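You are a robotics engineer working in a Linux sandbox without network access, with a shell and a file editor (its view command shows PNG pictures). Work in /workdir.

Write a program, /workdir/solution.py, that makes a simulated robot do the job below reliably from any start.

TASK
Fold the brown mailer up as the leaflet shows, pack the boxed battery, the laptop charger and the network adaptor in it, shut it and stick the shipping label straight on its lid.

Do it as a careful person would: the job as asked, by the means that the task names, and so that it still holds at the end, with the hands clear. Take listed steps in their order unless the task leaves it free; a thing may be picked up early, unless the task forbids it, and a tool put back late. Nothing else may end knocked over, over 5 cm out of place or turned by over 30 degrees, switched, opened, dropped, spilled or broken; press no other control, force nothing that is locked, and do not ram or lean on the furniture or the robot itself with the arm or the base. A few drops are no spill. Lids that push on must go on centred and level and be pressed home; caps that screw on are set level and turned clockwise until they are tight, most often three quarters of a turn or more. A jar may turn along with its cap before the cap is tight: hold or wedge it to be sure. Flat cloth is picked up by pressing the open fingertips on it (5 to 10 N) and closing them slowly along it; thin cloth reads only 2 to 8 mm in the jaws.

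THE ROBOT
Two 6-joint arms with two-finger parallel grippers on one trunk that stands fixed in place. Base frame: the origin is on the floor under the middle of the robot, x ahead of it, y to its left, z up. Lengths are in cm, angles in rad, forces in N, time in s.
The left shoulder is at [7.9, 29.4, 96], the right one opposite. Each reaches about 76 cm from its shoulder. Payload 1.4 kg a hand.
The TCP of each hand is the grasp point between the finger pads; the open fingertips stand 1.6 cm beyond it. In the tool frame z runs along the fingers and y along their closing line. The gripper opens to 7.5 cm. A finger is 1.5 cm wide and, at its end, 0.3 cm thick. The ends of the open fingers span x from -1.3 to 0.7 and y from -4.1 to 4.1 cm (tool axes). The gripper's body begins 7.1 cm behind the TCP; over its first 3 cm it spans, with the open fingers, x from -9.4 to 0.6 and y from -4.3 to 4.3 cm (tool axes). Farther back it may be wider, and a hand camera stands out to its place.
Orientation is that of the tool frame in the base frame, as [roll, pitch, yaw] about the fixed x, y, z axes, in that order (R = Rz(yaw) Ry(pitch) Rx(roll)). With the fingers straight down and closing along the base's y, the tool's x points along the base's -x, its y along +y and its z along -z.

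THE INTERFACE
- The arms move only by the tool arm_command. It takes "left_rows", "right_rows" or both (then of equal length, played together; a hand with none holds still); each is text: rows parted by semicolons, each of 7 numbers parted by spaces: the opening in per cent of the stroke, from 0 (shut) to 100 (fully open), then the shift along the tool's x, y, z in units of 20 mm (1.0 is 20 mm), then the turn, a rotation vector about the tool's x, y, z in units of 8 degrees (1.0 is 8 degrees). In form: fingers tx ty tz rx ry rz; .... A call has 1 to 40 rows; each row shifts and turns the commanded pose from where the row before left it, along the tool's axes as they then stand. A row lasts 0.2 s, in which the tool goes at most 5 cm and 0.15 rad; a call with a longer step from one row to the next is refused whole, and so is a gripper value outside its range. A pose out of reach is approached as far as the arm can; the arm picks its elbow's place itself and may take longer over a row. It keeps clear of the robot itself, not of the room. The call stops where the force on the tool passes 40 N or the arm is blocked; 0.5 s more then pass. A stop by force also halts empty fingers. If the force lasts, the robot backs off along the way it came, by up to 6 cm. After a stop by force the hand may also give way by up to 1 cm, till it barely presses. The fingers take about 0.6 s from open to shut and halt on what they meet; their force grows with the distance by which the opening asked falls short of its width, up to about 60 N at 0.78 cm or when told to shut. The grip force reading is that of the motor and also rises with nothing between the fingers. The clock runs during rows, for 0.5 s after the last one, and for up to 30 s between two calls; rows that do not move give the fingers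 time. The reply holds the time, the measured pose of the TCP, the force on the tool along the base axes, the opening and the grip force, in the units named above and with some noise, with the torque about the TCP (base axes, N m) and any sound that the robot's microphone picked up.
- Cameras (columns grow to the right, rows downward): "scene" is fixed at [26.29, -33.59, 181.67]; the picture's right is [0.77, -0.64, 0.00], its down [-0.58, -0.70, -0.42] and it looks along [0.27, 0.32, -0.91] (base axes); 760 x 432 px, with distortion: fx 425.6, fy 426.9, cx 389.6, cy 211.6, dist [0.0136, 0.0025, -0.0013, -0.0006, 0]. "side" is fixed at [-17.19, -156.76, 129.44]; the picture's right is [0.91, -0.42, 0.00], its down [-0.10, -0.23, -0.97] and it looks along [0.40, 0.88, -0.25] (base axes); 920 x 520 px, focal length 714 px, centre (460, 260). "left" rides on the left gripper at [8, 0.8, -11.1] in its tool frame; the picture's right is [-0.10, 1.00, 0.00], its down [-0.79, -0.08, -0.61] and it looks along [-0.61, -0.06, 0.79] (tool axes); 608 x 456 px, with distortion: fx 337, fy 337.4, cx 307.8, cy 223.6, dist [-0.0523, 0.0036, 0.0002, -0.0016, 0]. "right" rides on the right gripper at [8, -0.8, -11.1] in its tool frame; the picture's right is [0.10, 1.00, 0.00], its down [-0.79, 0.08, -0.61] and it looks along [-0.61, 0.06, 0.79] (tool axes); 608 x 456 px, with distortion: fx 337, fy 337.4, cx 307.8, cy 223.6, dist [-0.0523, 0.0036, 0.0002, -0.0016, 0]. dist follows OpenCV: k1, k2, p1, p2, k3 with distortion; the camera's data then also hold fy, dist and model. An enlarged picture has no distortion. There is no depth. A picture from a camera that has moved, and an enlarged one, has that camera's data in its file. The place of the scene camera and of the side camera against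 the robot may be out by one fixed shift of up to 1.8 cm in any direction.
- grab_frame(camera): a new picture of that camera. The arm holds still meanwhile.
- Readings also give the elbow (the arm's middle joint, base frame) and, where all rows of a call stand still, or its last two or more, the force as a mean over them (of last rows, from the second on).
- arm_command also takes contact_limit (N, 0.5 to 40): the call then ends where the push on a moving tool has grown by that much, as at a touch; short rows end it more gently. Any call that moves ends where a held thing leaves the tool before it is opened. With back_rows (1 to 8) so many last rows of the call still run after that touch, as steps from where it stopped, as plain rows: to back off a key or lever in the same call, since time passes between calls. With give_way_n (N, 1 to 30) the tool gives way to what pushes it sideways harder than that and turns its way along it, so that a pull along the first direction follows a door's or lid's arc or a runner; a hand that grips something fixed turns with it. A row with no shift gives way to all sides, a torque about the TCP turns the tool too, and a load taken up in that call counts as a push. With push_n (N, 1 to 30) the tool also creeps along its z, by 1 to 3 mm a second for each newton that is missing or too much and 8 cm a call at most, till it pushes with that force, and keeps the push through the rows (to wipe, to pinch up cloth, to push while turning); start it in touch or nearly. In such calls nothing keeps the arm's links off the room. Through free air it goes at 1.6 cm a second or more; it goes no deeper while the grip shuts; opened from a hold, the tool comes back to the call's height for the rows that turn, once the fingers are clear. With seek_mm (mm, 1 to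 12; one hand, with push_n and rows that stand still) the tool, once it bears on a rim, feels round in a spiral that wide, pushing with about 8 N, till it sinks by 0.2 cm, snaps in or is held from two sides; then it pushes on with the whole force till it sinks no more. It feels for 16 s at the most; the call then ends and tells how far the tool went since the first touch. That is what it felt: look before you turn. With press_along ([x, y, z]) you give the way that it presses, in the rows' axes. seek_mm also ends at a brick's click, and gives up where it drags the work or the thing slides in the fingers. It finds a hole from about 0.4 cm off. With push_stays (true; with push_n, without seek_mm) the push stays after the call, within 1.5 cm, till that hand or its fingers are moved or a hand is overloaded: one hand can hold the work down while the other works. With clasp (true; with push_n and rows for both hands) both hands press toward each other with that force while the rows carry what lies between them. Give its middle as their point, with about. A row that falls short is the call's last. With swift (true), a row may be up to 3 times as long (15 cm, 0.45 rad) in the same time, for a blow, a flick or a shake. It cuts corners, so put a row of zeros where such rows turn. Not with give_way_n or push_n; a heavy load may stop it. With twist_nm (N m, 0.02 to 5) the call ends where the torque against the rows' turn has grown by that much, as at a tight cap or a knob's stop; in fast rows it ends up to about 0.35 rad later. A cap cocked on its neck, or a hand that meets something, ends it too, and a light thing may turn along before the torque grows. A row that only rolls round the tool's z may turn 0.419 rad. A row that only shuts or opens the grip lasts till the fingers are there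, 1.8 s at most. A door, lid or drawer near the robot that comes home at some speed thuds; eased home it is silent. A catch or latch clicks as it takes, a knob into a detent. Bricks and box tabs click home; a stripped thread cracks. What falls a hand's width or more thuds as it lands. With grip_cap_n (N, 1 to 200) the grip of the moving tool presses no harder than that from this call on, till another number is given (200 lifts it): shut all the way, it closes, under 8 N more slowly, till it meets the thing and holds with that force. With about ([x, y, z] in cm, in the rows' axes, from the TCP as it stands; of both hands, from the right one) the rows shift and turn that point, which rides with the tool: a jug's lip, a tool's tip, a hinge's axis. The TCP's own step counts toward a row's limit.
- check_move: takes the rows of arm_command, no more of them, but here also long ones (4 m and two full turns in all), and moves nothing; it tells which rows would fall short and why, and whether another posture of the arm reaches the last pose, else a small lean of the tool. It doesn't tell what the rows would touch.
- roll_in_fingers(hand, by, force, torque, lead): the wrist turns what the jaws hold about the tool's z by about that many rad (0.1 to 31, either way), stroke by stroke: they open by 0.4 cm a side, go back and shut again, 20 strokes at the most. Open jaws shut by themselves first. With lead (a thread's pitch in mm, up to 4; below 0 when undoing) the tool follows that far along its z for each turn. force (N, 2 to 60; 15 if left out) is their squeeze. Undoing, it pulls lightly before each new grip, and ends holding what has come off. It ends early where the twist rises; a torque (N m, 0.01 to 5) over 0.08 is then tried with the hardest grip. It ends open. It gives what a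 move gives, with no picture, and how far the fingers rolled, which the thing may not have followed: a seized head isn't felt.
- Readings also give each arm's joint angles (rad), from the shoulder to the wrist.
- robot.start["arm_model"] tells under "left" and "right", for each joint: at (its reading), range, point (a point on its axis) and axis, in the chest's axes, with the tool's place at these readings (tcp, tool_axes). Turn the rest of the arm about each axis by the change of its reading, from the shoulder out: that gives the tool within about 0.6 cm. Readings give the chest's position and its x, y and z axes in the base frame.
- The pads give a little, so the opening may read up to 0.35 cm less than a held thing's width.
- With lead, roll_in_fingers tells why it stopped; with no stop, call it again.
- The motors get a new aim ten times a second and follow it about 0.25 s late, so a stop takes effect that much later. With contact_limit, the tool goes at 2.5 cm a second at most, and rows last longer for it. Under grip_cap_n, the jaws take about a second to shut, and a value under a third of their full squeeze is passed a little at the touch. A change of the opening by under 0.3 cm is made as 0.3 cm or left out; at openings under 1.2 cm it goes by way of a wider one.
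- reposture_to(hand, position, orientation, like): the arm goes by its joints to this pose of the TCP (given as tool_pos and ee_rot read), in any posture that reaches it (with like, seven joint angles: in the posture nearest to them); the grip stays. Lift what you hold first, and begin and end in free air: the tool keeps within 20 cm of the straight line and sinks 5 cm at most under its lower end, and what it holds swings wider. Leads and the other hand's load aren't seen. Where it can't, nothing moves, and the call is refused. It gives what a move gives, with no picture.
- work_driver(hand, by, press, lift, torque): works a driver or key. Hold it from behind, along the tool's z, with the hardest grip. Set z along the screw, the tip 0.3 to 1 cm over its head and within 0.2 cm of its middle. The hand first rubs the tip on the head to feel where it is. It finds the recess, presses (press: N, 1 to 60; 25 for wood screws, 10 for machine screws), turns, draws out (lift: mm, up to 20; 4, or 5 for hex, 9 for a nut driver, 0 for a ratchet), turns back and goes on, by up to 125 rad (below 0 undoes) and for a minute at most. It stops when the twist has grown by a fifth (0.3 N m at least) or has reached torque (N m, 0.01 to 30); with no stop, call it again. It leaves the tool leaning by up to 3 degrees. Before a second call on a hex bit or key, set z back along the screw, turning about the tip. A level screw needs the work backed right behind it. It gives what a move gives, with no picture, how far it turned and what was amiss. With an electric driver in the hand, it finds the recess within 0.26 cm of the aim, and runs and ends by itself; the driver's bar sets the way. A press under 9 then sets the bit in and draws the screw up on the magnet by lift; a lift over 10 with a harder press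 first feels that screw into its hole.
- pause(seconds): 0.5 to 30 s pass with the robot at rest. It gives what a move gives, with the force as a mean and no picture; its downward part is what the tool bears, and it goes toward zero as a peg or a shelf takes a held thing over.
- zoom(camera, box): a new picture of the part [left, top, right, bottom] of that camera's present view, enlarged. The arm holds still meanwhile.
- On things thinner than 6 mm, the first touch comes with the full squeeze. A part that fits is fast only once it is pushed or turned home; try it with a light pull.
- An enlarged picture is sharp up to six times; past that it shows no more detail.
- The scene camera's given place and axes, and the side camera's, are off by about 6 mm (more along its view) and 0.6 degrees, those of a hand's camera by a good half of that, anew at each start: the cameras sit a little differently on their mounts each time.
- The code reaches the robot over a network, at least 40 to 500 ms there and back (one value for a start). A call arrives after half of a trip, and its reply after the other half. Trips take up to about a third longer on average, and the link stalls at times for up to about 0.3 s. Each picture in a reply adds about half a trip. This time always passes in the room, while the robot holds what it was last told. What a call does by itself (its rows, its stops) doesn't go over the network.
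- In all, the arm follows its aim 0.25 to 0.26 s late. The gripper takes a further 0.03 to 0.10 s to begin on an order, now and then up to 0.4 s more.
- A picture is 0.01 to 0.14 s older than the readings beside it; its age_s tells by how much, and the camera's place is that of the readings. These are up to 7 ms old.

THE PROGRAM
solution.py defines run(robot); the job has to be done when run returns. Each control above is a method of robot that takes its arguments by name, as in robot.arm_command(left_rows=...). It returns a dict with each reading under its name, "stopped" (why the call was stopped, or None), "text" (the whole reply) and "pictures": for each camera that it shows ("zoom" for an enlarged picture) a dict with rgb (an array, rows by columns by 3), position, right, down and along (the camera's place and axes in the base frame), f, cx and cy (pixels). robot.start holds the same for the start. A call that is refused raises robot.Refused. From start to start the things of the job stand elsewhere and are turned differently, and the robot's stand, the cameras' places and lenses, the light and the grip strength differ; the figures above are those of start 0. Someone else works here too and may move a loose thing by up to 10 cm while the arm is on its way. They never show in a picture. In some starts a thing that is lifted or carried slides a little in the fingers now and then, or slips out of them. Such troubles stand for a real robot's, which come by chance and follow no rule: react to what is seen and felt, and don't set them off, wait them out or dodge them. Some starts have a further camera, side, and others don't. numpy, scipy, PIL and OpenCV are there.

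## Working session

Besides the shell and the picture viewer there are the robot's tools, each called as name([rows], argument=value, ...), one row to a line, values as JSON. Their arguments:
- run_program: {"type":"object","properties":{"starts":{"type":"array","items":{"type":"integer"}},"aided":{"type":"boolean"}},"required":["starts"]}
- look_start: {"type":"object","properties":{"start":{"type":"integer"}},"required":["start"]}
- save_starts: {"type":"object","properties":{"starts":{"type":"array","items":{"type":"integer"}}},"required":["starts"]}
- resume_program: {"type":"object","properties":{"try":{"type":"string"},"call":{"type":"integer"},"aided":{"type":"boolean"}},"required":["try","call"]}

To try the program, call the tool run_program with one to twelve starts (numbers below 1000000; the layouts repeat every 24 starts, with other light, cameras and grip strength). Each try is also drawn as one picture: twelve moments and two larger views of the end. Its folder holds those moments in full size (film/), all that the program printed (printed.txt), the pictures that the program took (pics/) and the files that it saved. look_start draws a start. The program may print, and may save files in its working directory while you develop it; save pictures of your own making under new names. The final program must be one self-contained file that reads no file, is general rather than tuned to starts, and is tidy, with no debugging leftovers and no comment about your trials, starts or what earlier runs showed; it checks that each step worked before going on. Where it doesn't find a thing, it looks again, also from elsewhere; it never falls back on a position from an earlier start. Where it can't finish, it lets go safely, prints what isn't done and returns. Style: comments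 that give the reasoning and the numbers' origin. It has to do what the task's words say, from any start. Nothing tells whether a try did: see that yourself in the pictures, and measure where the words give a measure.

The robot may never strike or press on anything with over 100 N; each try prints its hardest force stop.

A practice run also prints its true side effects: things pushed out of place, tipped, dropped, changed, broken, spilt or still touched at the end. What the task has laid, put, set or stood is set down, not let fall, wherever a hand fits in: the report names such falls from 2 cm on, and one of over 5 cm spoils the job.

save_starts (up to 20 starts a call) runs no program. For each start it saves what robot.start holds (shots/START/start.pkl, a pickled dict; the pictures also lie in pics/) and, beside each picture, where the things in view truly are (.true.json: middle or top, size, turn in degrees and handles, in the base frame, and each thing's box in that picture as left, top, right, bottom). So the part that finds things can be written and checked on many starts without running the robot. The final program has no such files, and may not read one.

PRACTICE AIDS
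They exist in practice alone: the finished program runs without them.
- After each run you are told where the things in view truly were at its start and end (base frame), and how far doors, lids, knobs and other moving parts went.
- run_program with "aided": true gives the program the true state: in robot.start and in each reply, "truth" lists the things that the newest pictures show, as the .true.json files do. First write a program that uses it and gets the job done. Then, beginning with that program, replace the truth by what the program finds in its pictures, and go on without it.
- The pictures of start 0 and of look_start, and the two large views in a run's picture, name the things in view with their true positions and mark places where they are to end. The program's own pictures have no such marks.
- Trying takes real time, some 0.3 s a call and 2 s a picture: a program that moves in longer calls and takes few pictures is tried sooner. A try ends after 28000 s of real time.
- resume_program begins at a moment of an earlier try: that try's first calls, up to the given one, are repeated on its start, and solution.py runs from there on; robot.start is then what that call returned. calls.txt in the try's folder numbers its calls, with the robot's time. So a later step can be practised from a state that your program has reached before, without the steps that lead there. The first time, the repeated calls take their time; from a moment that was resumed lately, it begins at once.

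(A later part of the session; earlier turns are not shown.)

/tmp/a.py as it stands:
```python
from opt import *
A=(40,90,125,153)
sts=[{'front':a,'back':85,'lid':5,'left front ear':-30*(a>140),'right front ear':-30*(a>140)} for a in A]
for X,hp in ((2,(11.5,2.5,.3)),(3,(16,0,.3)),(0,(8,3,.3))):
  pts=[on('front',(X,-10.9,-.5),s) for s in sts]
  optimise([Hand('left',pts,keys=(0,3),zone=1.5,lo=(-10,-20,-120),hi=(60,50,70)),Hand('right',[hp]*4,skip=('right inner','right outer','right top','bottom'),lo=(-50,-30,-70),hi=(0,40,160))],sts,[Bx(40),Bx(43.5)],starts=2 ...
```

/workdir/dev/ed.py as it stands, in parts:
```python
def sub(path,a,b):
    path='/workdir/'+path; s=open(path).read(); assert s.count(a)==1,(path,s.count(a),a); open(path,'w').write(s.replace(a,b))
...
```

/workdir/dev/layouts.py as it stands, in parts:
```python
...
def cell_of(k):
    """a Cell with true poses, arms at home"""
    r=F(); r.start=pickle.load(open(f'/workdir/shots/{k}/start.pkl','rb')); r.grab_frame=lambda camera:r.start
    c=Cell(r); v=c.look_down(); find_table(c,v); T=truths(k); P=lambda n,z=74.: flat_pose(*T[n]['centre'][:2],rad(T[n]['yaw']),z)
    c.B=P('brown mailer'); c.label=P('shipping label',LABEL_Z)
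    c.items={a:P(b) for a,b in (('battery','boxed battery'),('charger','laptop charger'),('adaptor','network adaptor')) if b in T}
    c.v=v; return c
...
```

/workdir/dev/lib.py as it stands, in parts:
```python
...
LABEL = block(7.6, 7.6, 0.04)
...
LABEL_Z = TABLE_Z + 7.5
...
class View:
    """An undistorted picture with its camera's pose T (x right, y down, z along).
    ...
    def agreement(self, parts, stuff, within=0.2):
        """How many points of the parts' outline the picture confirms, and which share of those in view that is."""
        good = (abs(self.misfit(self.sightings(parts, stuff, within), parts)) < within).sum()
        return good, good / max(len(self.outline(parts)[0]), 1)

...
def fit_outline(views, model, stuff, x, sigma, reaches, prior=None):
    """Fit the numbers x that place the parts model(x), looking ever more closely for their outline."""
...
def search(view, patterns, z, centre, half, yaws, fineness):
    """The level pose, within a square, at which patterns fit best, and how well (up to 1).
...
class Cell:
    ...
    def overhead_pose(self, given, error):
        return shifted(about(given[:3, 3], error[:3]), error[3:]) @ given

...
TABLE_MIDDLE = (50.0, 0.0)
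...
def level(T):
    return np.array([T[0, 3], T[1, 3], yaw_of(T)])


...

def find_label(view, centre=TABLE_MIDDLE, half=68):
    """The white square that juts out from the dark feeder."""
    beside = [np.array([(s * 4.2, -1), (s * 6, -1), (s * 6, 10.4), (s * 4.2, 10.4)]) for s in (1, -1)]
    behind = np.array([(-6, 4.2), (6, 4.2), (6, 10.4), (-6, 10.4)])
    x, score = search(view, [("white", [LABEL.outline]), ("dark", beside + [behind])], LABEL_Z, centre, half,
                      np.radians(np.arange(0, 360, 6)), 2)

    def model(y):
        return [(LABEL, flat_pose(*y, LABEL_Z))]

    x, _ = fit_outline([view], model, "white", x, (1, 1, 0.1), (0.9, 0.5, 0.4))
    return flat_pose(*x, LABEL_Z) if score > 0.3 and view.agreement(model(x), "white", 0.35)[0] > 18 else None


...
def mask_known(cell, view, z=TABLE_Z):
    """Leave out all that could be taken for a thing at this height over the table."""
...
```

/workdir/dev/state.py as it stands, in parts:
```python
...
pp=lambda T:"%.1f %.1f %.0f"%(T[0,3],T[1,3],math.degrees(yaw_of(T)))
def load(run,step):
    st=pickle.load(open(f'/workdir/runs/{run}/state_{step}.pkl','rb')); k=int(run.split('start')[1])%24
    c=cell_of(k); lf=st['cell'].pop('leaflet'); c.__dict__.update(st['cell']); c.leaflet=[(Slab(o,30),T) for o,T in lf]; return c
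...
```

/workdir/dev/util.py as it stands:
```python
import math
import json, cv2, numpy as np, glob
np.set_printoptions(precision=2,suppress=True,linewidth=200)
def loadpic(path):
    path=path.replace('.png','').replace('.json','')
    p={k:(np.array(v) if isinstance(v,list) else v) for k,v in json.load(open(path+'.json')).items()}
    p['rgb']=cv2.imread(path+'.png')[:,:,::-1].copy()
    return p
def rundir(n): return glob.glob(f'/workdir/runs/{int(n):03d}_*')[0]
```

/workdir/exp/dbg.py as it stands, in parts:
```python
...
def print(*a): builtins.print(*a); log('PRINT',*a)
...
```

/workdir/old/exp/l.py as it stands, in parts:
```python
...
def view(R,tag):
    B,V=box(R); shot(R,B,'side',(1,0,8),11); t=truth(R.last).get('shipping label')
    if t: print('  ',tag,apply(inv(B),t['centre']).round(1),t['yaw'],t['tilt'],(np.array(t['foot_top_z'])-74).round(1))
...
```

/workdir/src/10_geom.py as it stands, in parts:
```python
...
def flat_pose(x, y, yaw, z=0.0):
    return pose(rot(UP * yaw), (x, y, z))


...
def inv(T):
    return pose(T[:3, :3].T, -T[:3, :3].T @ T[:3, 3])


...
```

```bash
cd /workdir; cat src/28_vision.py; cat src/80_label.py
```

```text
# ---------------------------------------------------------------------------
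# Pictures
# ---------------------------------------------------------------------------
TABLE_COLOUR = np.array([86, 112, 130], np.float32)


class View:
    """An undistorted picture with its camera's pose T (x right, y down, z along).
    Its maps are +1 where a pixel surely shows that stuff, -1 where it surely doesn't, and 0 where it can't tell."""

    def __init__(self, picture):
        u, _, vt = np.linalg.svd(np.column_stack([picture["right"], picture["down"], picture["along"]]))
        self.T = pose(u @ vt, picture["position"])
        self.f = np.array([picture["f"], picture.get("fy", picture["f"])], float)
        self.c = np.array([picture["cx"], picture["cy"]], float) - 0.5
        rgb = np.asarray(picture["rgb"], np.float32)
        self.size = np.array(rgb.shape[1::-1])
        K = np.array([[self.f[0], 0, self.c[0]], [0, self.f[1], self.c[1]], [0, 0, 1]])
        dist = np.array(picture.get("dist", np.zeros(5)), float)
        maps = cv2.initUndistortRectifyMap(K, dist, None, K, rgb.shape[1::-1], cv2.CV_32FC1)
        rgb = cv2.GaussianBlur(cv2.remap(rgb, *maps, cv2.INTER_LINEAR, borderMode=cv2.BORDER_REPLICATE), (0, 0), 0.7)
        # The blue table top is the grey card that takes out each camera's brightness and colour cast.
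        blue = rgb[..., 2] > 1.25 * rgb[..., 0] + 5
        if blue.mean() > 0.02:
            rgb *= TABLE_COLOUR / np.median(rgb[blue], 0)
        self.bright = rgb.mean(-1)
        self.slopes = [cv2.Sobel(np.log(self.bright + 15), cv2.CV_32F, *way, scale=1 / 8) for way in ((1, 0), (0, 1))]
        # Warmth is 0.2 or more on cardboard, up to 0.13 on the floor, 0 on white and black,
        # -0.2 on the table and -0.45 on the battery's blue end.
        warm = (rgb[..., 0] - rgb[..., 2]) / (rgb[..., 0] + rgb[..., 2] + 20)
        grey = (0.105 - abs(warm)) / 0.045
        white = np.minimum(grey, (self.bright - 110) / 30)
        stuff = {"card": warm / 0.16, "brown": (warm - 0.155) / 0.04, "table": (0.11 - abs(warm + 0.21)) / 0.05,
                 "white": white, "battery": np.maximum(white, (-0.31 - warm) / 0.05),
                 "dark": np.minimum(grey, (125 - self.bright) / 30)}
        stuff["thing"] = -np.maximum(stuff["brown"], stuff["table"])
        self.maps = {name: np.clip(m, -1, 1) for name, m in stuff.items()}
        # Print, and the blur between the battery's white and its blue, would pass for edges.
        for name in ("thing", "battery"):
            self.maps[name] = cv2.morphologyEx(self.maps[name], cv2.MORPH_CLOSE, np.ones((5, 5)))
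        self.clear = np.ones_like(warm)

    def project(self, points, T=None):
        P = apply(inv(self.T if T is None else T), points)
        return P[..., :2] / np.maximum(P[..., 2:], 0.5) * self.f + self.c

    def rays(self, pixels):
        n = (pixels - self.c) / self.f
        return np.column_stack([n, np.ones(len(n))]) @ self.T[:3, :3].T

    def scale(self, point):
        """Pixels to a centimetre at that point."""
        return self.f[0] / max(apply(inv(self.T), point)[2], 5.0)

    def hide(self, balls):
        for (*centre, radius), depth in zip(balls, apply(inv(self.T), balls[:, :3])[:, 2]):
            if depth > radius + 2:
                u, v = np.clip(self.project(centre), -4000, 4000)
                cv2.circle(self.clear, (round(u), round(v)), math.ceil(radius * self.f[0] / depth), 0, -1)

    def read(self, image, pixels):
        """An image's values at some pixels; 0 outside of the picture and where the robot is in the way."""
        pixels = np.float32(np.atleast_2d(pixels[..., 0])), np.float32(np.atleast_2d(pixels[..., 1]))
        return cv2.remap(image, *pixels, cv2.INTER_LINEAR) * cv2.remap(self.clear, *pixels, cv2.INTER_NEAREST)

    def plan(self, stuff, z, centre, half, fineness):
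        """A map laid on the level z, seen from above: rows run along x and columns along y."""
        steps = np.arange(-round(half * fineness), round(half * fineness) + 1) / fineness
        grid = np.stack(np.broadcast_arrays(centre[0] + steps[:, None], centre[1] + steps, z), -1)
        return self.read(self.maps[stuff], self.project(grid))

    def outline(self, parts):
        """Points where the parts stand out against their background: each one's part, its place on that part,
        its pixel and the outward direction there."""
        index = np.concatenate([np.full(len(slab.rims), i) for i, (slab, _) in enumerate(parts)])
        local = np.vstack([slab.rims for slab, _ in parts])
        pixels = self.project(np.vstack([apply(T, slab.rims) for slab, T in parts]))
        along = self.project(np.vstack([apply(T, slab.rims + 0.05 * np.tile(slab.along, (2, 1))) for slab, T in parts]))
        middles = self.project(np.array([apply(T, slab.corners.mean(0)) for slab, T in parts]))
        out = (along - pixels)[:, ::-1] * (1, -1)
        out *= (np.sign((out * (pixels - middles[index])).sum(1)) / (np.linalg.norm(out, axis=1) + 1e-9))[:, None]
        keep = np.flatnonzero(self.read(self.clear, pixels)[0] > 0.9)
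        for beyond in (0.3, 4):
            keep = keep[np.isinf(first_hit(self.T[:3, 3], self.rays(pixels[keep] + out[keep] * beyond), planes_of(parts)))]
        return index[keep], local[keep], pixels[keep], out[keep]

    def sightings(self, parts, stuff, reach):
        """The outline, with each pixel moved to the nearest place (within reach, cm) where the stuff truly ends."""
        index, local, pixels, out = self.outline(parts)
        if not len(index):
            return index, local, pixels, out
        n = math.ceil(reach * self.scale(parts[0][1][:3, 3])) + 5
        steps = np.arange(-n, n + 1)
        lines = self.read(self.maps[stuff], pixels[:, None] + out[:, None] * steps[:, None])
        windows = np.lib.stride_tricks.sliding_window_view(lines, 10, axis=1)
        ends = ((windows[..., 4] > 0) & (windows[..., 5] <= 0)
                & (windows[..., :5].max(-1) > 0.5) & (windows[..., 5:].min(-1) < -0.5))
        offsets = steps[4:-5] + windows[..., 4] / np.maximum(windows[..., 4] - windows[..., 5], 1e-6)
        offset = np.take_along_axis(offsets, np.where(ends, abs(offsets), 1e9).argmin(1)[:, None], 1)
        keep = ends.any(1)
        return index[keep], local[keep], (pixels + out * offset)[keep], out[keep]

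    def misfit(self, sightings, parts, T=None):
        """By how many centimetres the parts miss the sightings."""
        index, local, pixels, out = sightings
        frames = np.array([F for _, F in parts])[index]
        points = np.einsum("nij,nj->ni", frames[:, :3, :3], local) + frames[:, :3, 3]
        return ((self.project(points, T) - pixels) * out).sum(1) / self.scale(parts[0][1][:3, 3])

    def agreement(self, parts, stuff, within=0.2):
        """How many points of the parts' outline the picture confirms, and which share of those in view that is."""
        good = (abs(self.misfit(self.sightings(parts, stuff, within), parts)) < within).sum()
        return good, good / max(len(self.outline(parts)[0]), 1)

    def shadow(self, parts):
        """1 on the pixels that the parts cover."""
        mask = np.zeros_like(self.clear)
        for slab, T in parts:
            corners = np.clip(self.project(apply(T, slab.corners)), -4000, 4000)
            cv2.fillConvexPoly(mask, cv2.convexHull(np.int32(corners * 8)), 1, shift=3)
        return mask

    def edge_support(self, parts):
        """How many centimetres of the panels' visible edges show as a step in brightness, less those that don't."""
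        points = np.vstack([apply(T, slab.rim) for slab, T in parts])
        along = np.vstack([slab.along @ T[:3, :3].T for slab, T in parts])
        inward = np.vstack([np.cross(UP, slab.along) @ T[:3, :3].T for slab, T in parts])
        rays = points - self.T[:3, 3]
        seen = (1 - first_hit(self.T[:3, 3], rays, planes_of(parts))) * np.linalg.norm(rays, axis=1) < 0.7
        pixels = self.project(points[seen])
        across = (self.project(points[seen] + 0.7 * along[seen]) - pixels)[:, ::-1] * (1, -1)
        length = np.linalg.norm(across, axis=1) + 1e-6
        across, scale = across / length[:, None], self.scale(points[0])
        steps = np.linspace(-0.45, 0.45, 9)
        lines = pixels[:, None] + across[:, None] * steps[:, None] * scale
        slope = abs(sum(self.read(image, lines) * way[:, None] for image, way in zip(self.slopes, across.T)))
        # A change of 6 % from one pixel to the next is well above the grain.
        shows = (np.minimum(slope / 0.06, 1) * (1 - 3 * steps ** 2)).max(1)
        not_card = np.minimum(self.read(self.maps["brown"], self.project((points + 0.6 * inward)[seen]))[0], 0)
        return ((shows - 0.5 + not_card) * self.read(self.clear, pixels)[0] * length).sum() / scale


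def fit_outline(views, model, stuff, x, sigma, reaches, prior=None):
    """Fit the numbers x that place the parts model(x), looking ever more closely for their outline."""
    x, sigma = np.array(x, float), np.array(sigma, float)
    prior = x if prior is None else prior
    for reach in reaches:
        seen = [view.sightings(model(x), stuff, reach) for view in views]

        def residuals(y):
            parts = model(y)
            return np.concatenate([view.misfit(s, parts) for view, s in zip(views, seen)])

        x, spread = adjust(residuals, x, prior, sigma, reach / 5)
    return x, spread


def search(view, patterns, z, centre, half, yaws, fineness):
    """The level pose, within a square, at which patterns fit best, and how well (up to 1).
    A pattern is a stuff with the outlines that it fills; a border 1 cm wide round them has to be free of it."""
    r = math.ceil((max(np.linalg.norm(o, axis=1).max() for _, outlines in patterns for o in outlines) + 1.5) * fineness)
    plans = [view.plan(stuff, z, centre, half + r / fineness, fineness) for stuff, _ in patterns]
    disc = cv2.getStructuringElement(cv2.MORPH_ELLIPSE, (2 * math.ceil(fineness) + 1,) * 2)
    best = (-np.inf, None)
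    for yaw in yaws:
        score = 0
        for plan, (_, outlines) in zip(plans, patterns):
            inside = np.zeros((2 * r + 1, 2 * r + 1), np.float32)
            for outline in outlines:
                corners = outline @ rot(UP * yaw)[:2, :2].T * fineness + r
                cv2.fillConvexPoly(inside, np.int32(corners[:, ::-1] * 16), 1, shift=4)
            border = cv2.dilate(inside, disc) - inside
            score = score + cv2.matchTemplate(plan, inside / inside.sum() - border / border.sum(), cv2.TM_CCORR)
        _, top, _, (j, i) = cv2.minMaxLoc(score / 2 / len(patterns))
        if top > best[0]:
            x, y = np.asarray(centre[:2]) + (np.array([i, j]) - (len(score) - 1) / 2) / fineness
            best = (top, (x, y, yaw))
    return np.array(best[1]), best[0]


# ---------------------------------------------------------------------------
# Leaflet step 10: the label
# ---------------------------------------------------------------------------
PEEL_EDGE, STRIP = -1.27, 2.53  # in the label's frame, and by how much the label juts out over it
LABEL_PLACE = pose(p=(1.5, 0, 7.45))  # on the lid, as the leaflet draws it


def on_label(skew, way):
    """The pads 1.3 cm deep on a corner of the label's free strip, for it peels only from a corner.
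    They are turned in their own plane by the skew, and the camera stands toward one way."""
    point = np.array([-2.45 - 0.9 * max(math.tan(rad(skew)), 0), -3.15, 0])
    return mirror(way, about(point, UP * rad(skew)) @ tool(point, (0, 90, 90)) @ pose(p=UP * 0.7))


def bent_up(pitch, y=PEEL_EDGE):
    return about(np.array([0, y, 0]), -X * rad(pitch))


def label_approach(cell):
    """The pitch, skew and way round to take the label with: as flat and as straight as the arm allows."""
    rate = cell.rater("right", 50, ["label", "mailer"])

    def worth(choice):
        pitch, skew, way = choice
        T = cell.label @ bent_up(pitch) @ on_label(skew, way)
        return (min(rate([T, T @ pose(p=-UP * 3), shifted(T, UP * 6)]), 1.5)
                - 0.02 * abs(skew - 5) - 0.02 * pitch - 0.7 * (way == "left"))

    return max(itertools.product(range(15, 56, 5), range(-30, 31, 5), SIDES), key=worth)


def label_needs(cell):
    G = on_label(*label_approach(cell)[1:])
    return [("right", LABEL_PLACE @ bent_up(pitch) @ G @ pose(p=-UP * back)) for pitch, back in ((30, 0), (58, 5))]


def take_label(cell):
    """Pinch the label and peel it off the feeder; gives the hand's pose in the label's frame."""
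    arms, (pitch, skew, way) = cell.arms, label_approach(cell)
    G, rate = on_label(skew, way), cell.rater("right", 50)
    looks = [cell.label @ bent_up(steep) @ G @ pose(p=(4, 0, -11)) for steep in range(80, 44, -5)]
    cell.go("right", max(looks, key=lambda T: min(rate([T]), 1.5)), 50)
    L = find_label(cell.look_from("right"), cell.label[:2, 3], 2)
    if L is None:
        raise Trouble("the label is not where it was")
    note("label", pitch, skew, way, perr(L, true_pose_of("label")))
    T = L @ bent_up(pitch) @ G

    def closing(angle, play=0.0):
        # The glue keeps the strip's edge from sliding on the lower pad, so the hand draws back as the strip bends up.
        return (T @ pose(p=UP * STRIP * (1 - math.cos(rad(angle)))), push,
                2 * (STRIP * math.sin(rad(angle)) + play) / STROKE)

    push = None
    around, _, opening = closing(pitch, 0.9)
    cell.go("right", around @ pose(p=-UP * 3), opening, margin=1.5, speed=10)
    push = np.clip(arms.settle("right"), -4, 4)
    arms.move("right", [(around, push)] * 2, 5)
    arms.move("right", [closing(angle) for angle in range(pitch, 19, -10)] + [(T, push)], 4)
    arms.set_opening("right", 0, 5, grip_cap_n=200)
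    error = level(inv(L @ bent_up(pitch)) @ arms.at("right") @ inv(G))
    note("  shut", apply(inv(L @ bent_up(pitch)) @ arms.at("right"), TIP), arms.width("right"))
    # A straight lift would tip the feeder (at about 14 N) before it freed the label, so the corner is curled up.
    # As long as the label is on the feeder, it holds the hand down.
    outward = 1 if way == "left" else -1
    for curl, force in ((8, 6), (14, 6), (-6, 6), (20, 9)):
        curled = L @ about(X * outward * STRIP / 2, -Y * outward * rad(curl)) @ inv(L) @ T
        arms.move("right", [(curled, push + UP * force)] * 3, 4)
        note("  lift", curl, force, "%.1f" % arms.lag("right")[2])
        if arms.lag("right")[2] < -1.2:
            arms.move("right", [shifted(curled, UP * 5), shifted(T, L[:3, :3] @ (0, -2, 10))], 6)
            return flat_pose(*error) @ G
    arms.move("right", [(T, push), (T, push), (T, push, opening), (T, push), T @ pose(p=-UP * 6)], 5)
    raise Trouble("the label stays on the feeder")


def label_in_hand(cell, G):
    """The hand's true pose in the frame of the label that it holds over the lid, where the label droops a little."""
    views, L, pinch_point = views_of_load(cell, "right", (22, 2, 32)), cell.arms.at("right") @ inv(G), apply(G, TIP)

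    def model(x):
        return [(LABEL, L @ shifted(about(pinch_point, x[3:]), x[:3]))]

    x, _ = fit_outline(views, model, "white", np.zeros(6), (0.6, 0.6, 0.4, 0.2, 0.15, 0.08), (2.0, 1.2, 0.8, 0.5, 0.3))
    audit_label(cell, views, L, G, x, [view.agreement(model(x), "white", 0.3) for view in views])
    if sum(view.agreement(model(x), "white", 0.3)[0] for view in views) < 12:
        return None
    return inv(shifted(about(pinch_point, UP * x[5]), (x[0], x[1], 0))) @ G


def lay_label(cell, G):
    """Carry the label to the lid and stick it there; does nothing but that trip if the hand turns out to be empty."""
    arms, place = cell.arms, cell.B @ LABEL_PLACE
    # Held straight, the label comes down far edge first, so that is where it has to be aimed.
    slanting = place @ bent_up(25, 3.8)
    cell.go("right", shifted(slanting @ G, UP * 4), speed=12, load=placed(inv(G), np.insert(LABEL.rim, 3, 1, axis=1)))
    push = arms.settle("right")
    G = label_in_hand(cell, G)
    if G is None:
        raise Trouble("the label is not in the hand")
    arms.move("right", [(shifted(slanting @ G, UP * 2.5), push)], 5)
    push = arms.settle("right")
    arms.move("right", [(slanting @ G, push)] + [(shifted(place @ bent_up(pitch) @ G, UP * 0.3), push)
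                                                 for pitch in (30, 40, 50, 58)], 4)
    T = place @ bent_up(58) @ G
    arms.move("right", [(T, push), (T, -7 * UP)], 3)
    arms.wait(2)
    say(Hand(cell, "right"), "laid")
    # The lower finger is drawn out from under the glue, along the strip.
    off = shifted(T, T[:3, 1] * np.sign(T[2, 1]) * 0.4)
    arms.move("right", [T, (off, None, 14), off, off])
    arms.move("right", [off @ pose(p=-UP * 5)], 3)


def label_on_lid(cell):
    """Where the label lies on the lid (x, y and turn from its proper place), or None."""
    inspect(cell, [])
    place = cell.B @ LABEL_PLACE
    view = cell.look_down(square_round(place, 14))
    x, score = search(view, [("white", [LABEL.outline])], place[2, 3], place[:2, 3], 6,
                      yaw_of(place) + np.radians(np.arange(-44, 45, 4)), 3)
    x, _ = fit_outline([view], lambda y: [(LABEL, flat_pose(*y, place[2, 3]))], "white", x, (1, 1, 0.1), (0.9, 0.5, 0.4))
    note("on lid", level(inv(place) @ flat_pose(*x)) * (1, 1, 57.3), "%.2f" % score)
    return level(inv(place) @ flat_pose(*x)) if score > 0.4 else None


def press_label(cell, L):
    """Press it on all over, from the middle out, so that nothing is pushed into a ridge."""
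    spots = [L @ tool((x, y, 0), (-15, 10, 45)) for x, y in itertools.product((0, 2.5, -2.5), (0, 2.5, -2.6))]
    cell.go("right", shifted(spots[0], UP * 4), 0)
    for T in spots:
        cell.arms.move("right", [shifted(T, UP * 2), T, (T, -9 * UP), (T, -9 * UP), T, shifted(T, UP * 2)], 8)


def stick_label(cell):
    for _ in range(4):
        try:
            lay_label(cell, take_label(cell))
        except Trouble as trouble:
            note("again", trouble)
            cell.back_off()
        error = label_on_lid(cell)
        if error is not None:
            break
        cell.label = find_label(cell.look_down(square_round(cell.label, 24)), cell.label[:2, 3], 13)
        if cell.label is None:
            raise Trouble("the label is neither on the feeder nor on the lid")
    else:
        raise Trouble("could not take the label")
    press_label(cell, cell.B @ LABEL_PLACE @ flat_pose(*error))
    error = label_on_lid(cell)
    # The lid is 1.9 cm deeper than the label.
    if error is None or abs(error[1]) > 1.3 or abs(error[2]) > rad(8):
        raise Trouble("the label is not straight on the lid")
```

```bash
cd /workdir; ls shots | head -40; ls shots/0 shots/0/pics 2>/dev/null; cat dev/state.py; ls dev exp
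```

```text
0
1
10
11
12
13
14
15
16
17
18
19
2
20
21
22
23
3
4
5
6
7
8
9
shots/0:
pics
start.pkl

shots/0/pics:
000_left.json
000_left.png
000_left.true.json
000_right.json
000_right.png
000_right.true.json
000_scene.json
000_scene.png
000_scene.true.json
000_side.json
000_side.png
000_side.true.json
from layouts import *
pp=lambda T:"%.1f %.1f %.0f"%(T[0,3],T[1,3],math.degrees(yaw_of(T)))
def load(run,step):
    st=pickle.load(open(f'/workdir/runs/{run}/state_{step}.pkl','rb')); k=int(run.split('start')[1])%24
    c=cell_of(k); lf=st['cell'].pop('leaflet'); c.__dict__.update(st['cell']); c.leaflet=[(Slab(o,30),T) for o,T in lf]; return c
def load_cal(c,run,step):
    st=pickle.load(open(f'/workdir/runs/{run}/state_{step}.pkl','rb')); c.arms.cal={s:Calibration(s,x) for s,x in st['arms']['cal'].items()}
    for s in SIDES: c.arms.aim[s]=home_pose(s)
    c.arms.at=lambda s:c.arms.aim[s]
dev:
b
brief.sh
cal6.pkl
calfit.py
calmodel.py
calsave.py
dry.py
e1.py
ed.py
grid.py
hand.py
ins.py
insdata.py
kin0.py
lab.sh
last
last.sh
layouts.py
lib.py
log
names.py
opt.py
ov.py
p1.py
plan.py
probe.py
py
rect.py
sheet.py
state.py
stiff.py
t1.py
t2.py
t3.py
t4.py
t5.py
t6.py
tops.py
trk_eval.py
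util.py
x.sh

exp:
a.py
c.py
dbg.py
k.py
l.py
l2.py
l3.py
r.py
sv.py
trk.py
```

```bash
cd /workdir; cat src/40_cell.py; cat dev/layouts.py
```

```text
# ---------------------------------------------------------------------------
# The work cell: what is known to lie where, looking at it, and getting round it
# ---------------------------------------------------------------------------
def home_pose(side, y=36):
    """High up in front of the arm's own shoulder, where it hides little of the table."""
    return pose(frame([0.2, 0, -1], [-1, 0, 0]), (27, y if side == "left" else -y, 97))


class Cell:
    def __init__(self, robot):
        self.robot, self.arms = robot, Arms(robot)
        self.rng = np.random.default_rng(0)
        self.overhead = View(robot.start["pictures"]["scene"])
        self.overhead_error = np.zeros(6)
        self.table = (20.0, 90.0, -60.0, 60.0)  # least and greatest x and y
        self.B, self.angles = None, dict.fromkeys(CREASES, 0.0)
        self.items, self.label, self.leaflet = {}, None, []
        self.packed = []
        self.pinching, self.pinched = None, None  # the hand that holds the mailer, and by which panel
        self.holding = None  # the hand that carries an item
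        self.needs = []  # pairs of a side and a pose at the mailer that the present step calls for

    # ----- pictures -----
    def overhead_pose(self, given, error):
        return shifted(about(given[:3, 3], error[:3]), error[3:]) @ given

    def mask_robot(self, view, own=None):
        for side in SIDES:
            upper = placed(chain(side, solve_arm(side, self.arms.at(side))[0])[1], UPPER_ARM)
            view.hide(np.vstack([self.arms.balls(side), upper]) + (0, 0, 0, 0.1 if side == own else 0.8))
        if own:
            view.clear[max(0, round(view.c[1] + 0.31 * view.f[1])):] = 0  # the gripper's rails
        return view

    def look_down(self, points=None):
        """A picture from the scene camera, enlarged to these points."""
        if points is None:
            view = View(self.robot.grab_frame(camera="scene")["pictures"]["scene"])
        else:
            pixels = self.overhead.project(points, self.overhead_pose(self.overhead.T, self.overhead_error))
            low = np.clip(pixels.min(0) - 8, 0, self.overhead.size - 40)
            high = np.clip(pixels.max(0) + 8, low + 40, self.overhead.size)
            view = View(self.robot.zoom(camera="scene", box=[*low.tolist(), *high.tolist()])["pictures"]["zoom"])
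        view.given, view.whole = view.T, points is None
        view.T = self.overhead_pose(view.given, self.overhead_error)
        return self.mask_robot(view)

    def look_from(self, side):
        """A picture from a hand's camera, once the arm has come to rest."""
        self.arms.wait(0.5)
        view = View(self.robot.grab_frame(camera=side)["pictures"][side])
        view.given, view.reading, view.whole = view.T, self.arms.reading(side), False
        view.T = self.arms.cal[side].camera_pose(view.reading, view.given)
        return self.mask_robot(view, side)

    def peer(self, side, eye, target):
        """A hand's picture of a point from about this place, or None if the arm can't get there."""
        gap, best = self.clearance(side, 0), (1.5, None)
        for roll in np.radians(np.arange(0, 360, 20)):
            # What the fingers leave free of the picture lies 24 degrees off their direction.
            R = frame(target - eye, UP) @ rot(UP * roll) @ rot([0, rad(24), 0])
            T = pose(R, eye - R @ (8, 0, -11.1))
            q, room = self.arms.cal[side].solve(T)
            worth = min(15 * room, gap(q) - 2, 4) + 0.3 * abs(math.cos(roll))
            if room > 0.1 and worth > best[0]:
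                best = (worth, T)
        if best[1] is not None:
            self.go(side, best[1], 0, margin=3, speed=25)
            return self.look_from(side)

    # ----- keeping clear -----
    def fixtures(self):
        return self.leaflet + ([] if self.label is None else feeder_parts(self.label))

    def obstacles(self, without=()):
        parts = self.fixtures() + [(FEEDER, pose())]  # a stand-in on the floor, so that there is always one
        if "label" in without:
            parts = [part for part in parts if part[0] is not LABEL]
        if self.B is not None and "mailer" not in without:
            parts += mailer_parts(self.B, self.angles)
        return planes_of(parts + [p for name, T in self.items.items() if name not in without for p in item_parts(name, T)])

    def clearance(self, side, opening, without=(), load=None, working=False):
        """A function that tells how far the arm stays from everything, given its joint angles.
        At work the fingertips may touch the table, gaps near them count for more, and the other arm is left out."""
        planes, other = self.obstacles(without), self.arms.balls(OTHER[side])
        hand = np.vstack([hand_balls(side, opening)] + ([] if load is None else [load]))
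        from_tips = np.linalg.norm(np.abs(hand[:, :3] - TIP) - (0, opening * STROKE / 2, 0), axis=1)
        from_tips = np.pad(from_tips, (0, len(WRIST) + len(WRIST_LINK) + len(FOREARM)), constant_values=99)
        weight = 1 / np.clip(from_tips / 8, 0.3, 1) if working else 1

        def gap(q):
            balls = arm_balls(side, q, hand)
            _, y, z, r = balls.T
            table = z - r - TABLE_Z + 9 * working * (from_tips < 2)
            # Walls and furniture may stand right beside the table.
            room = 6 + min((y - r).min() - self.table[2], self.table[3] - (y + r).max())
            return min((np.minimum(gaps(balls, planes), table) * weight).min(), gap_to_trunk(balls) + 1, room,
                       np.inf if working else gap_between(balls, other) - 2)
        return gap

    def rater(self, side, opening, without=()):
        """A function that rates working poses by their least margin (cm; 1 rad to a joint's end counts as 15)."""
        gap = self.clearance(side, opening, without, working=True)

        def rate(poses):
            solved = [self.arms.cal[side].solve(T) for T in poses]
            room = 15 * min(room for _, room in solved)
            return room if room < 0 else min(room, *(gap(q) for q, _ in solved))
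        return rate

    def go(self, side, T, opening=None, margin=2.5, speed=22, without=(), load=None):
        """Through free air to a pose, along straight lines in joint space, which never leave the arm's reach."""
        opening = self.arms.opening[side] if opening is None else opening
        gap, start = self.clearance(side, opening, without, load), self.arms.aim[side]
        ends = [solve_arm(side, E)[0] for E in (start, T)]
        if solve_arm(side, T)[1] < 0:
            raise Trouble("the %s hand can't reach its work" % side)
        tight = [gap(q) for q in ends]

        def free(q):
            # Close to either end the way may be as narrow as that end is.
            return gap(q) > min(margin, *(g - 0.3 + 0.15 * np.linalg.norm((q - e) * LEVERS) for g, e in zip(tight, ends)))

        def line(a, b, step):
            return np.linspace(a, b, math.ceil(np.linalg.norm((b - a) * LEVERS) / step) + 1)[1:]

        nodes = list(ends)
        for E, d in itertools.product((start, T), (3, 7, 14)):
            for way in (UP, -E[:3, 2], UP - E[:3, 2], (-1, 0, 1), (0, 1 if side == "left" else -1, 0.5)):
                nodes.append(solve_arm(side, shifted(E, unit(way) * d))[0])
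        nodes.append(solve_arm(side, home_pose(side))[0])
        route = None
        for extra in (0, 80):
            nodes += [nodes[self.rng.integers(len(nodes))] + self.rng.normal(0, 8, 6) / LEVERS for _ in range(extra)]
            nodes = ends + [q for q in nodes[2:] if solve_arm(side, chain(side, q)[-1])[1] > 0.1 and free(q)]
            route = route or cheapest_route(nodes, LEVERS, lambda a, b: all(map(free, line(a, b, 1.5))))
        if route is None:
            raise Trouble("the %s hand finds no free way" % side)
        waypoints = []
        for a, b in zip(route, route[1:]):
            # The arm cuts corners, so it rests for a row at each.
            waypoints += [chain(side, q)[-1] for q in (*line(a, b, speed * 0.19), b)]
        self.arms.move(side, waypoints + [T], speed, opening, carrying=load is not None)
        if np.linalg.norm(self.arms.lag(side)) > 3:
            self.arms.relax(side)
            raise Halted("the %s hand did not get where it was sent" % side)

    def go_home(self, side):
        if np.linalg.norm(self.arms.aim[side] - home_pose(side)) > 0.1:
            self.go(side, home_pose(side), speed=25)

    def back_off(self):
        """After trouble: let go of everything, and draw both hands out along their fingers and away."""
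        self.pinching = None
        for side in SIDES:
            for _ in range(3):
                try:
                    if self.holding == side:
                        self.holding, T = None, self.arms.aim[side]
                        if self.arms.width(side) > 1:
                            down = UP * (TABLE_Z + 0.7 - apply(T, TIP)[2])
                            self.arms.move(side, [shifted(T, down)], 3, contact_limit=12)
                    if self.arms.aim[side][2, 3] < TABLE_Z + 21:
                        self.arms.move(side, [self.arms.at(side)], 6)
                        if self.arms.width(side) > 0.15:
                            self.arms.set_opening(side, min(self.arms.width(side) / STROKE + 15, 100))
                        T = self.arms.aim[side]
                        self.arms.move(side, [shifted(T, -T[:3, 2] * 3), shifted(T, UP * 2 - T[:3, 2] * 6)], 6)
                    self.go_home(side)
                    break
                except Trouble:
                    continue
        self.angles["bottom"] = max(self.angles["back"], 0) * self.lid_lies_flat()

    def lid_lies_flat(self):
        """Let go, the mailer rests on its lid, the heavier half, until the back wall stands at some 45 degrees."""
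        return self.angles["back"] < 45
from util import *; from lib import *; import pickle
def truths(k):
    T={}
    for c in ('scene','side','left','right'):
        for t in json.load(open(f'/workdir/shots/{k}/pics/000_{c}.true.json'))['things']: T.setdefault(t['name'],t)
    return T
class F: pass
def cell_of(k):
    """a Cell with true poses, arms at home"""
    r=F(); r.start=pickle.load(open(f'/workdir/shots/{k}/start.pkl','rb')); r.grab_frame=lambda camera:r.start
    c=Cell(r); v=c.look_down(); find_table(c,v); T=truths(k); P=lambda n,z=74.: flat_pose(*T[n]['centre'][:2],rad(T[n]['yaw']),z)
    c.B=P('brown mailer'); c.label=P('shipping label',LABEL_Z)
    c.items={a:P(b) for a,b in (('battery','boxed battery'),('charger','laptop charger'),('adaptor','network adaptor')) if b in T}
    c.v=v; return c
S=3.0
px=lambda P: np.round(np.stack([(66-P[...,1])*S,(100-P[...,0])*S],-1)).astype(np.int32)
def canvas(c,k):
    im=np.full((int(92*S),int(132*S),3),255,np.uint8); x0,x1,y0,y1=c.table
    cv2.fillConvexPoly(im,px(np.array([(x0,y0),(x1,y0),(x1,y1),(x0,y1)])),(235,215,195))
    for x in range(20,100,10): cv2.line(im,tuple(px(np.array([x,66]))),tuple(px(np.array([x,-66]))),(200,200,200),1)
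    for y in range(-60,61,20): cv2.line(im,tuple(px(np.array([0,y]))),tuple(px(np.array([100,y]))),(200,200,200),1)
    for s in SIDES: cv2.circle(im,tuple(px(SHOULDER[s])),int(49*S),(0,160,0),1)
    cv2.putText(im,str(k),(5,20),0,.7,(0,0,0),2); return im
def draw(im,parts,col,fill=True):
    for s,T in parts:
        o=px(apply(T,np.c_[s.outline,np.zeros(len(s.outline))]))
        cv2.fillConvexPoly(im,o,col) if fill else cv2.polylines(im,[o],True,col,1)
def scene(c,k):
    im=canvas(c,k); draw(im,mailer_parts(c.B,{}),(90,150,200)); draw(im,c.leaflet,(160,160,160)); draw(im,feeder_parts(c.label)[:1],(40,40,40)); draw(im,feeder_parts(c.label)[1:],(255,255,255))
    for n,T in c.items.items(): draw(im,item_parts(n,T),{'battery':(255,80,0),'charger':(0,0,0),'adaptor':(0,0,255)}[n])
    return im
def sheet(ims,name,cols=4):
    while len(ims)%cols: ims.append(ims[0]*0)
    cv2.imwrite(f'/workdir/pics/{name}.png',np.vstack([np.hstack(ims[i:i+cols]) for i in range(0,len(ims),cols)]))
if __name__=='__main__':
    sheet([scene(cell_of(k),k) for k in range(24)],'lay')
```

```bash
cd /workdir; cat > /tmp/t.py <<'EOF'
from state import *
import pickle,copy
def fl(view, centre=TABLE_MIDDLE, half=68):
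    beside = [np.array([(s * 4.2, -1), (s * 6, -1), (s * 6, 10.4), (s * 4.2, 10.4)]) for s in (1, -1)]
    behind = np.array([(-6, 4.2), (6, 4.2), (6, 10.4), (-6, 10.4)])
    x, score = search(view, [("white", [LABEL.outline]), ("dark", beside + [behind])], LABEL_Z, centre, half, np.radians(np.arange(0, 360, 6)), 2)
    model=lambda y:[(LABEL, flat_pose(*y, LABEL_Z))]
    x, _ = fit_outline([view], model, "white", x, (1, 1, 0.1), (0.9, 0.5, 0.4))
    T=flat_pose(*x, LABEL_Z)
    return T,score,view.agreement(model(x), "white", 0.35)
def rep(tag,c,v,true):
    T,s,(g,sh)=fl(v); e=level(inv(true)@T); ok=np.hypot(e[0],e[1])<2.5 and abs(e[2])<0.2
    print(tag,'OK ' if ok else 'BAD','%.2f %d %.2f'%(s,g,sh),end=' | ')
for k in range(24):
    c=cell_of(k); true=c.label; c.label=None; c.items={}; v=c.v; mask_known(c,v,LABEL_Z); rep(k,c,v,true)
print(len(LABEL.rims))
true=cell_of(18).label
c=load('135_start18','ready'); c.label=None; c.items={}
for f in sorted(glob.glob('/workdir/runs/135_start18/pics/0[0-9][0-9]_[sz]*.png'))[:16]:
    v=View(loadpic(f)); v.T=c.overhead_pose(v.T,c.overhead_error); mask_known(c,v,LABEL_Z); rep(f[-13:-4],c,v,true)
EOF
time dev/py /tmp/t.py
```

```text
0 OK  0.73 40 0.45 | 1 OK  0.72 51 0.58 | 2 OK  0.71 68 0.77 | 3 OK  0.70 50 0.57 | 4 OK  0.76 59 0.67 | 5 OK  0.75 73 0.83 | 6 OK  0.72 78 0.89 | 7 OK  0.75 48 0.55 | 8 OK  0.71 38 0.43 | 9 OK  0.74 40 0.45 | 10 OK  0.76 36 0.41 | 11 OK  0.37 32 0.76 | 12 OK  0.72 55 0.62 | 13 OK  0.73 46 0.52 | 14 OK  0.73 48 0.55 | 15 OK  0.66 43 0.49 | 16 OK  0.67 46 0.52 | 17 OK  0.69 40 0.45 | 18 BAD 0.31 24 0.27 | 19 OK  0.71 59 0.67 | 20 OK  0.75 75 0.85 | 21 BAD 0.76 42 0.48 | 22 OK  0.69 34 0.39 | 23 OK  0.77 56 0.64 | 88
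000_scene BAD 0.41 36 0.41 | /000_side OK  0.69 65 0.98 | 004_scene BAD 0.47 40 0.45 | /005_zoom BAD 0.32 15 0.17 | /006_zoom BAD 0.48 40 0.45 | /007_zoom BAD 0.48 40 0.45 | /074_zoom BAD 0.47 40 0.45 | 077_scene BAD 0.46 42 0.48 | /078_zoom BAD 0.36 12 0.14 | /079_zoom BAD 0.48 42 0.48 | 083_scene OK  0.68 45 0.51 | /084_zoom BAD 0.41 44 0.50 | /085_zoom OK  0.69 74 0.84 | 089_scene OK  0.75 64 0.73 | 
real	0m9.345s
user	0m8.027s
sys	0m0.464s
```

```bash
cd /workdir; cat > /tmp/e.py <<'EOF'
from ed import *
sub('45_survey','''def find_label(view, centre=TABLE_MIDDLE, half=68):
    """The white square that juts out from the dark feeder."""''','''def find_label(view, centre=TABLE_MIDDLE, half=68, least=0.58):
    """The white square that juts out from the dark feeder. In full view it scores about 0.7, and its turn
    is in doubt below 0.5; only where that turn is known will less do."""''')
sub('45_survey','if score > 0.3 and view','if score > least and view')
sub('80_label','cell.label[:2, 3], 2)','cell.label[:2, 3], 2, 0.3)')
EOF
cd dev; PYTHONPATH=. python3 /tmp/e.py; cd ..; python3 build.py exp/dbg.py exp/trk.py exp/a.py; cat > /tmp/t.py <<'EOF'
from state import *
c=cell_of(21); true=c.label; c.label=None; c.items={}; v=c.v; mask_known(c,v,LABEL_Z); print(pp(true),pp(find_label(v)))
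EOF
dev/py /tmp/t.py; cat src/56_place.py; cat src/90_run.py
```

```text
69.8 -31.0 -102 72.7 -30.3 -101


# ---------------------------------------------------------------------------
# Making room: before each step the mailer is brought to a place where the
# hands can do that step, and the items are moved out of their way
# ---------------------------------------------------------------------------
PIVOT = pose(p=(0, 3, 0))  # the blank needs the least room when it turns about this point
NOTCH = np.array([12.9, 12.55, 0.1])  # between a back ear and a wing, where the gap is 2.6 cm wide
SIGNS = ((1, -1), (-1, 1))  # which of the two notches the left and the right hand take
MOST_LEAD = 0.3  # a rubber fingertip that is pushed over the table digs in once it is 17 degrees ahead of its wrist


def low_rim(angles):
    rim = rim_of(mailer_parts(pose(), angles))[::2]
    return rim[rim[:, 2] < 9]


def work_balls(cell, B, needs):
    """The arms at the poses that a step needs (pairs of a side and a pose), and their room to the joints' ends."""
    solved = [(side, *cell.arms.cal[side].solve(B @ mirror(side, T))) for side, T in needs]
    return (np.vstack([arm_balls(side, q, hand_balls(side, 20)) for side, q, _ in solved]),
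            15 * min(room for _, _, room in solved))


def best_place(cell, needs, lenience=0.0):
    """The place with the best margins for a step, and what it is worth; the present one if that is nearly as good."""
    floor, planes, rim = Floor(cell, cell.fixtures()), planes_of(cell.fixtures()), low_rim(cell.angles)

    def worth(B):
        # The front crease has to lie on the table. A finger that starts just off the table would catch on its edge.
        margin = min(floor.gap(apply(B, rim)), floor.inside(apply(B, [(-10, -4.9, 0), (10, -4.9, 0)])) + 1.5)
        if cell.angles["front"] < 10:
            margin = min(margin, abs(floor.inside(apply(B, (0, -12.9, 0)))) + 0.6)
        if margin > 0:
            balls, room = work_balls(cell, B, needs)
            margin = min(margin, room, gap_to_trunk(balls) + 1.5, gaps(balls, planes).min())
        return min(margin, 3) - 0.02 * np.linalg.norm((level(B) - (41, 0, -math.pi / 2)) * (1, 1, 20))

    here = worth(cell.B)
    if here > 2 - lenience:
        return cell.B, here
    places = [flat_pose(x, y, rad(yaw), TABLE_Z) for x in np.arange(36, 46, 1.5) for y in np.arange(-10, 18, 2.5)
              for yaw in range(-110, -64, 7)]
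    best = max(places, key=worth)
    return (cell.B, here) if here > worth(best) - 0.7 - lenience else (best, worth(best))


def notches(B, signs):
    return {side: apply(B, NOTCH * (sign, 1, 1)) for side, sign in zip(SIDES, signs)}


def slide_path(cell, goal):
    """Closely spaced poses that take the mailer to the goal, past the feeder and the leaflet."""
    floor, rim, flat = Floor(cell, cell.fixtures()), low_rim(cell.angles), cell.lid_lies_flat()
    start, end = level(cell.B @ PIVOT), level(goal @ PIVOT)

    def pose_at(node):
        return flat_pose(*node, TABLE_Z) @ inv(PIVOT)

    def reach(B, signs):
        return max(np.linalg.norm((tip - SHOULDER[side])[:2]) for side, tip in notches(B, signs).items())

    def margin(node):
        B = pose_at(node)
        least = min(floor.gap(apply(B, rim)), floor.inside(apply(B, (0, 6 * flat, 0))) - 2)
        if not flat:
            return least
        tips = np.array(list(notches(B, SIGNS[0]).values()))
        return min(least, floor.inside(tips) - 0.5, floor.gap(tips) - 3, 66 - min(reach(B, signs) for signs in SIGNS))

    def line(a, b):
        return np.linspace(a, b, math.ceil(np.linalg.norm((b - a)[:2]) / 1.4 + abs(b - a)[2] / 0.09) + 1)[1:]

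    def lead(a, b):
        """The sine of the greatest angle by which a finger would be ahead of its wrist, for want of reach."""
        poses, leads = [pose_at(node) for node in (a, *line(a, b))], [0]
        for A, B in zip(poses, poses[1:] * flat):
            signs = min(SIGNS, key=lambda signs: reach(B, signs))
            for side, tip in notches(B, signs).items():
                way = unit(tip - notches(A, signs)[side] + 1e-6)
                leads.append(trailing(cell, side, tip, way, 0)[:3, 2] @ way)
        return max(leads)

    turn = wrap(end[2] - start[2])
    for wanted, turn, most in itertools.product((2.5, 1.2, 0.4), (turn, turn - math.copysign(2 * math.pi, turn)), (MOST_LEAD, 1)):
        end[2] = start[2] + turn
        tight = [margin(start), margin(end)]

        def free(node):
            return margin(node) > min(wanted, *(g - 0.6 + 0.1 * np.linalg.norm((node - e) * (1, 1, 15))
                                                for g, e in zip(tight, (start, end))))

        spots = [np.array([x, y, start[2] + turn * t]) for x in range(36, 57, 4) for y in range(-12, 13, 4)
                 for t in np.linspace(0, 1, 2 + int(abs(turn) / 0.7))]
        route = cheapest_route([start, end] + list(filter(free, spots)), (1, 1, 15),
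                               lambda a, b: all(map(free, line(a, b))) and lead(a, b) < most)
        if route:
            return [cell.B] + [pose_at(node) for a, b in zip(route, route[1:]) for node in line(a, b)]
    raise Trouble("there is no room to slide the mailer")


def slide_blank(cell, path):
    """The fingertips of both hands stand in the blank's two notches and take it along, as far as they can reach."""
    best = ((1, 0), None)
    for signs in SIGNS:
        options = {side: [] for side in SIDES}
        for side, turn in itertools.product(SIDES, (0, 45, -45, 90, -90)):
            rate, points = cell.rater(side, 0, ["mailer"]), np.array([notches(B, signs)[side] for B in path])
            ways = [unit(points[min(k + 2, len(path) - 1)] - points[max(k - 2, 0)] + 1e-6) for k in range(len(path))]
            poses = [trailing(cell, side, point, way, turn) for point, way in zip(points, ways)]
            options[side].append((poses, ways, [rate([T]) for T in poses],
                                  [arm_balls(side, solve_arm(side, T)[0], hand_balls(side, 0))[::2] for T in poses]))
        for left, right in itertools.product(*options.values()):
            apart = [gap_between(a, b) - 6 for a, b in zip(left[3], right[3])]
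            margins = np.minimum.accumulate(np.min([left[2], right[2], apart], 0))
            # A short stroke can't build up much force, even if a finger digs in.
            leads = np.max([[T[:3, 2] @ way for T, way in zip(*option[:2])] for option in (left, right)], 0)
            count = int(min((margins > 0.8).sum(), max((np.maximum.accumulate(leads) < MOST_LEAD + 0.01).sum(), 5)))
            if (count, margins[count - 1]) > best[0]:
                best = ((count, margins[count - 1]), {s: list(zip(*o[:2]))[:count] for s, o in zip(SIDES, (left, right))})
    (count, _), track = best
    if count < 2:
        raise Trouble("the hands can't reach the blank")
    note("slide", count, len(path), "%.1f" % best[0][1])
    arms, blank = cell.arms, mailer_parts(cell.B, cell.angles)
    for side in SIDES:
        cell.go(side, shifted(track[side][0][0], UP * 4), 0)
    if cell.look_down(corners_of(blank)).agreement(blank, "card", 0.7)[1] > 0.4:
        arms.move_both(lambda s: [shifted(track[s][0][0], UP)], 5)
        level_push = {s: arms.settle(s) * (1, 1, 0) for s in SIDES}
        arms.move_both(lambda s: [(track[s][0][0], level_push[s] - UP * force) for force in (0, 6)], 5)
        [say(Hand(cell, s), "down") for s in SIDES]
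        cell.B = path[count // 2]  # the best guess, should the move be cut short
        # They have to bear on the table, or they would ride over the card. The push ahead makes up for their drag.
        arms.move_both(lambda s: [(T, 4 * (way - UP)) for T, way in track[s] + track[s][-1:] * 2], 8)
        cell.B = path[count - 1]
        [say(Hand(cell, s), "slid") for s in SIDES]
        arms.move_both(lambda s: [arms.at(s), shifted(arms.at(s), UP * 5)], 6)
    for side in SIDES:
        cell.go_home(side)


def slide_by_wall(cell, path, side):
    hand = Hand(cell, side)
    pinch(hand)
    held = on_front_wall(88)
    cell.arms.move(side, [B @ mirror(side, shifted(held, UP * 0.2)) for B in path + path[-1:] * 2], 8)
    cell.B = path[-1]
    hand.move([(held, -15 * UP)])


def make_room(cell, needs, holder=None):
    cell.needs, slides = needs, 0
    for _ in range(16):
        # A slide ends within about 1 cm and 4 degrees, so there is no use in asking for the very best place.
        goal, worth = best_place(cell, needs, 0.4 * min(slides, 3))
        if goal is not cell.B or worth < 1.5: note("place", pp(cell.B), "->", pp(goal), "%.1f" % worth)
        path = [goal] if goal is cell.B else slide_path(cell, goal)
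        balls = work_balls(cell, goal, needs)[0]
        swept = [(slab, B @ T) for B in path for slab, T in mailer_parts(pose(), cell.angles) if T[2, 3] < 9]
        busy = Floor(cell, swept, balls[balls[:, 2] - balls[:, 3] < TABLE_Z + 3.5])
        in_the_way = [name for name, T in cell.items.items() if busy.gap(rim_of(item_parts(name, T))) < 1.2]
        try:
            if in_the_way:
                unpinch(cell)
                name = max(in_the_way, key=lambda name: ease_of_picking(cell, name, cell.items[name]) > 0)
                note("aside", name, pp(cell.items[name]))
                put_aside(cell, name, busy, goal)
                locate(cell, name)
                continue
            if goal is cell.B:
                return
            slides += 1
            if cell.lid_lies_flat():
                if any(cell.arms.push[side].any() for side in SIDES):
                    cell.back_off()
                    inspect(cell, [])
                slide_blank(cell, path)
            else:
                slide_by_wall(cell, path, cell.pinching or holder or "left")
        except Trouble as trouble:
            note("again", trouble)
            cell.back_off()
            for name in set(ITEM_SIZES) - set(cell.packed):
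                locate(cell, name)
        inspect(cell, [])
    raise Trouble("could not make room for the hands")


# ---------------------------------------------------------------------------
# The job
# ---------------------------------------------------------------------------
def get_ready(cell):
    for tries_left in (2, 1, 0):
        try:
            look_round(cell)
            calibrate(cell)
            # With the scene camera put right, everything is measured again.
            return look_round(cell)
        except Trouble as trouble:
            note("again", trouble)
            if not tries_left:
                raise
            cell.back_off()


def fold_in_ears(cell):
    fold_ears(cell, Hand(cell, "left"), ("front", "back"))
    fold_ears(cell, Hand(cell, "right"), ("back", "front"))


def fold_ends(cell):
    """A locked end makes the mailer too stiff to get under the other one, so both are raised first."""
    for side in ("right", "left"):
        raise_end(cell, Hand(cell, side))
    for side in ("left", "right"):
        roll_end(cell, Hand(cell, side))


def pack_all(cell):
    open_wide(cell)
    for name in BERTHS:
        pack(cell, name)


STEPS = {"find the things": get_ready, "fold up the front and back walls": fold_walls, "fold in the ears": fold_in_ears,
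         "fold and lock the end walls": fold_ends, "pack the three items": pack_all, "shut the mailer": close_up,
         "stick on the label": stick_label}


def run(robot):
    cell, todo = Cell(robot), list(STEPS)
    try:
        while todo:
            STEPS[todo[0]](cell)
            del todo[0]
    except (Trouble, robot.Refused) as trouble:
        print("Stopped: %s. Not done: %s." % (trouble, "; ".join(todo)))
        cell.back_off()
    else:
        print("The mailer is folded, packed, shut and labelled.")Traceback (most recent call last):
  File "/tmp/e.py", line 2, in <module>
    sub('45_survey','''def find_label(view, centre=TABLE_MIDDLE, half=68):
    ~~~^^^^^^^^^^^^^^^^^^^^^^^^^^^^^^^^^^^^^^^^^^^^^^^^^^^^^^^^^^^^^^^^^^^
        """The white square that juts out from the dark feeder."""''','''def find_label(view, centre=TABLE_MIDDLE, half=68, least=0.58):
        ^^^^^^^^^^^^^^^^^^^^^^^^^^^^^^^^^^^^^^^^^^^^^^^^^^^^^^^^^^^^^^^^^^^^^^^^^^^^^^^^^^^^^^^^^^^^^^^^^^^^^^^^^^^^^^^^^^^^^^^^^^^^^^^^
        """The white square that juts out from the dark feeder. In full view it scores about 0.7, and its turn
        ^^^^^^^^^^^^^^^^^^^^^^^^^^^^^^^^^^^^^^^^^^^^^^^^^^^^^^^^^^^^^^^^^^^^^^^^^^^^^^^^^^^^^^^^^^^^^^^^^^^^^^
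        is in doubt below 0.5; only where that turn is known will less do."""''')
        ^^^^^^^^^^^^^^^^^^^^^^^^^^^^^^^^^^^^^^^^^^^^^^^^^^^^^^^^^^^^^^^^^^^^^^^^^
  File "/workdir/dev/ed.py", line 2, in sub
    path='/workdir/'+path; s=open(path).read(); assert s.count(a)==1,(path,s.count(a),a); open(path,'w').write(s.replace(a,b))
                             ~~~~^^^^^^
FileNotFoundError: [Errno 2] No such file or directory: '/workdir/45_survey'
```

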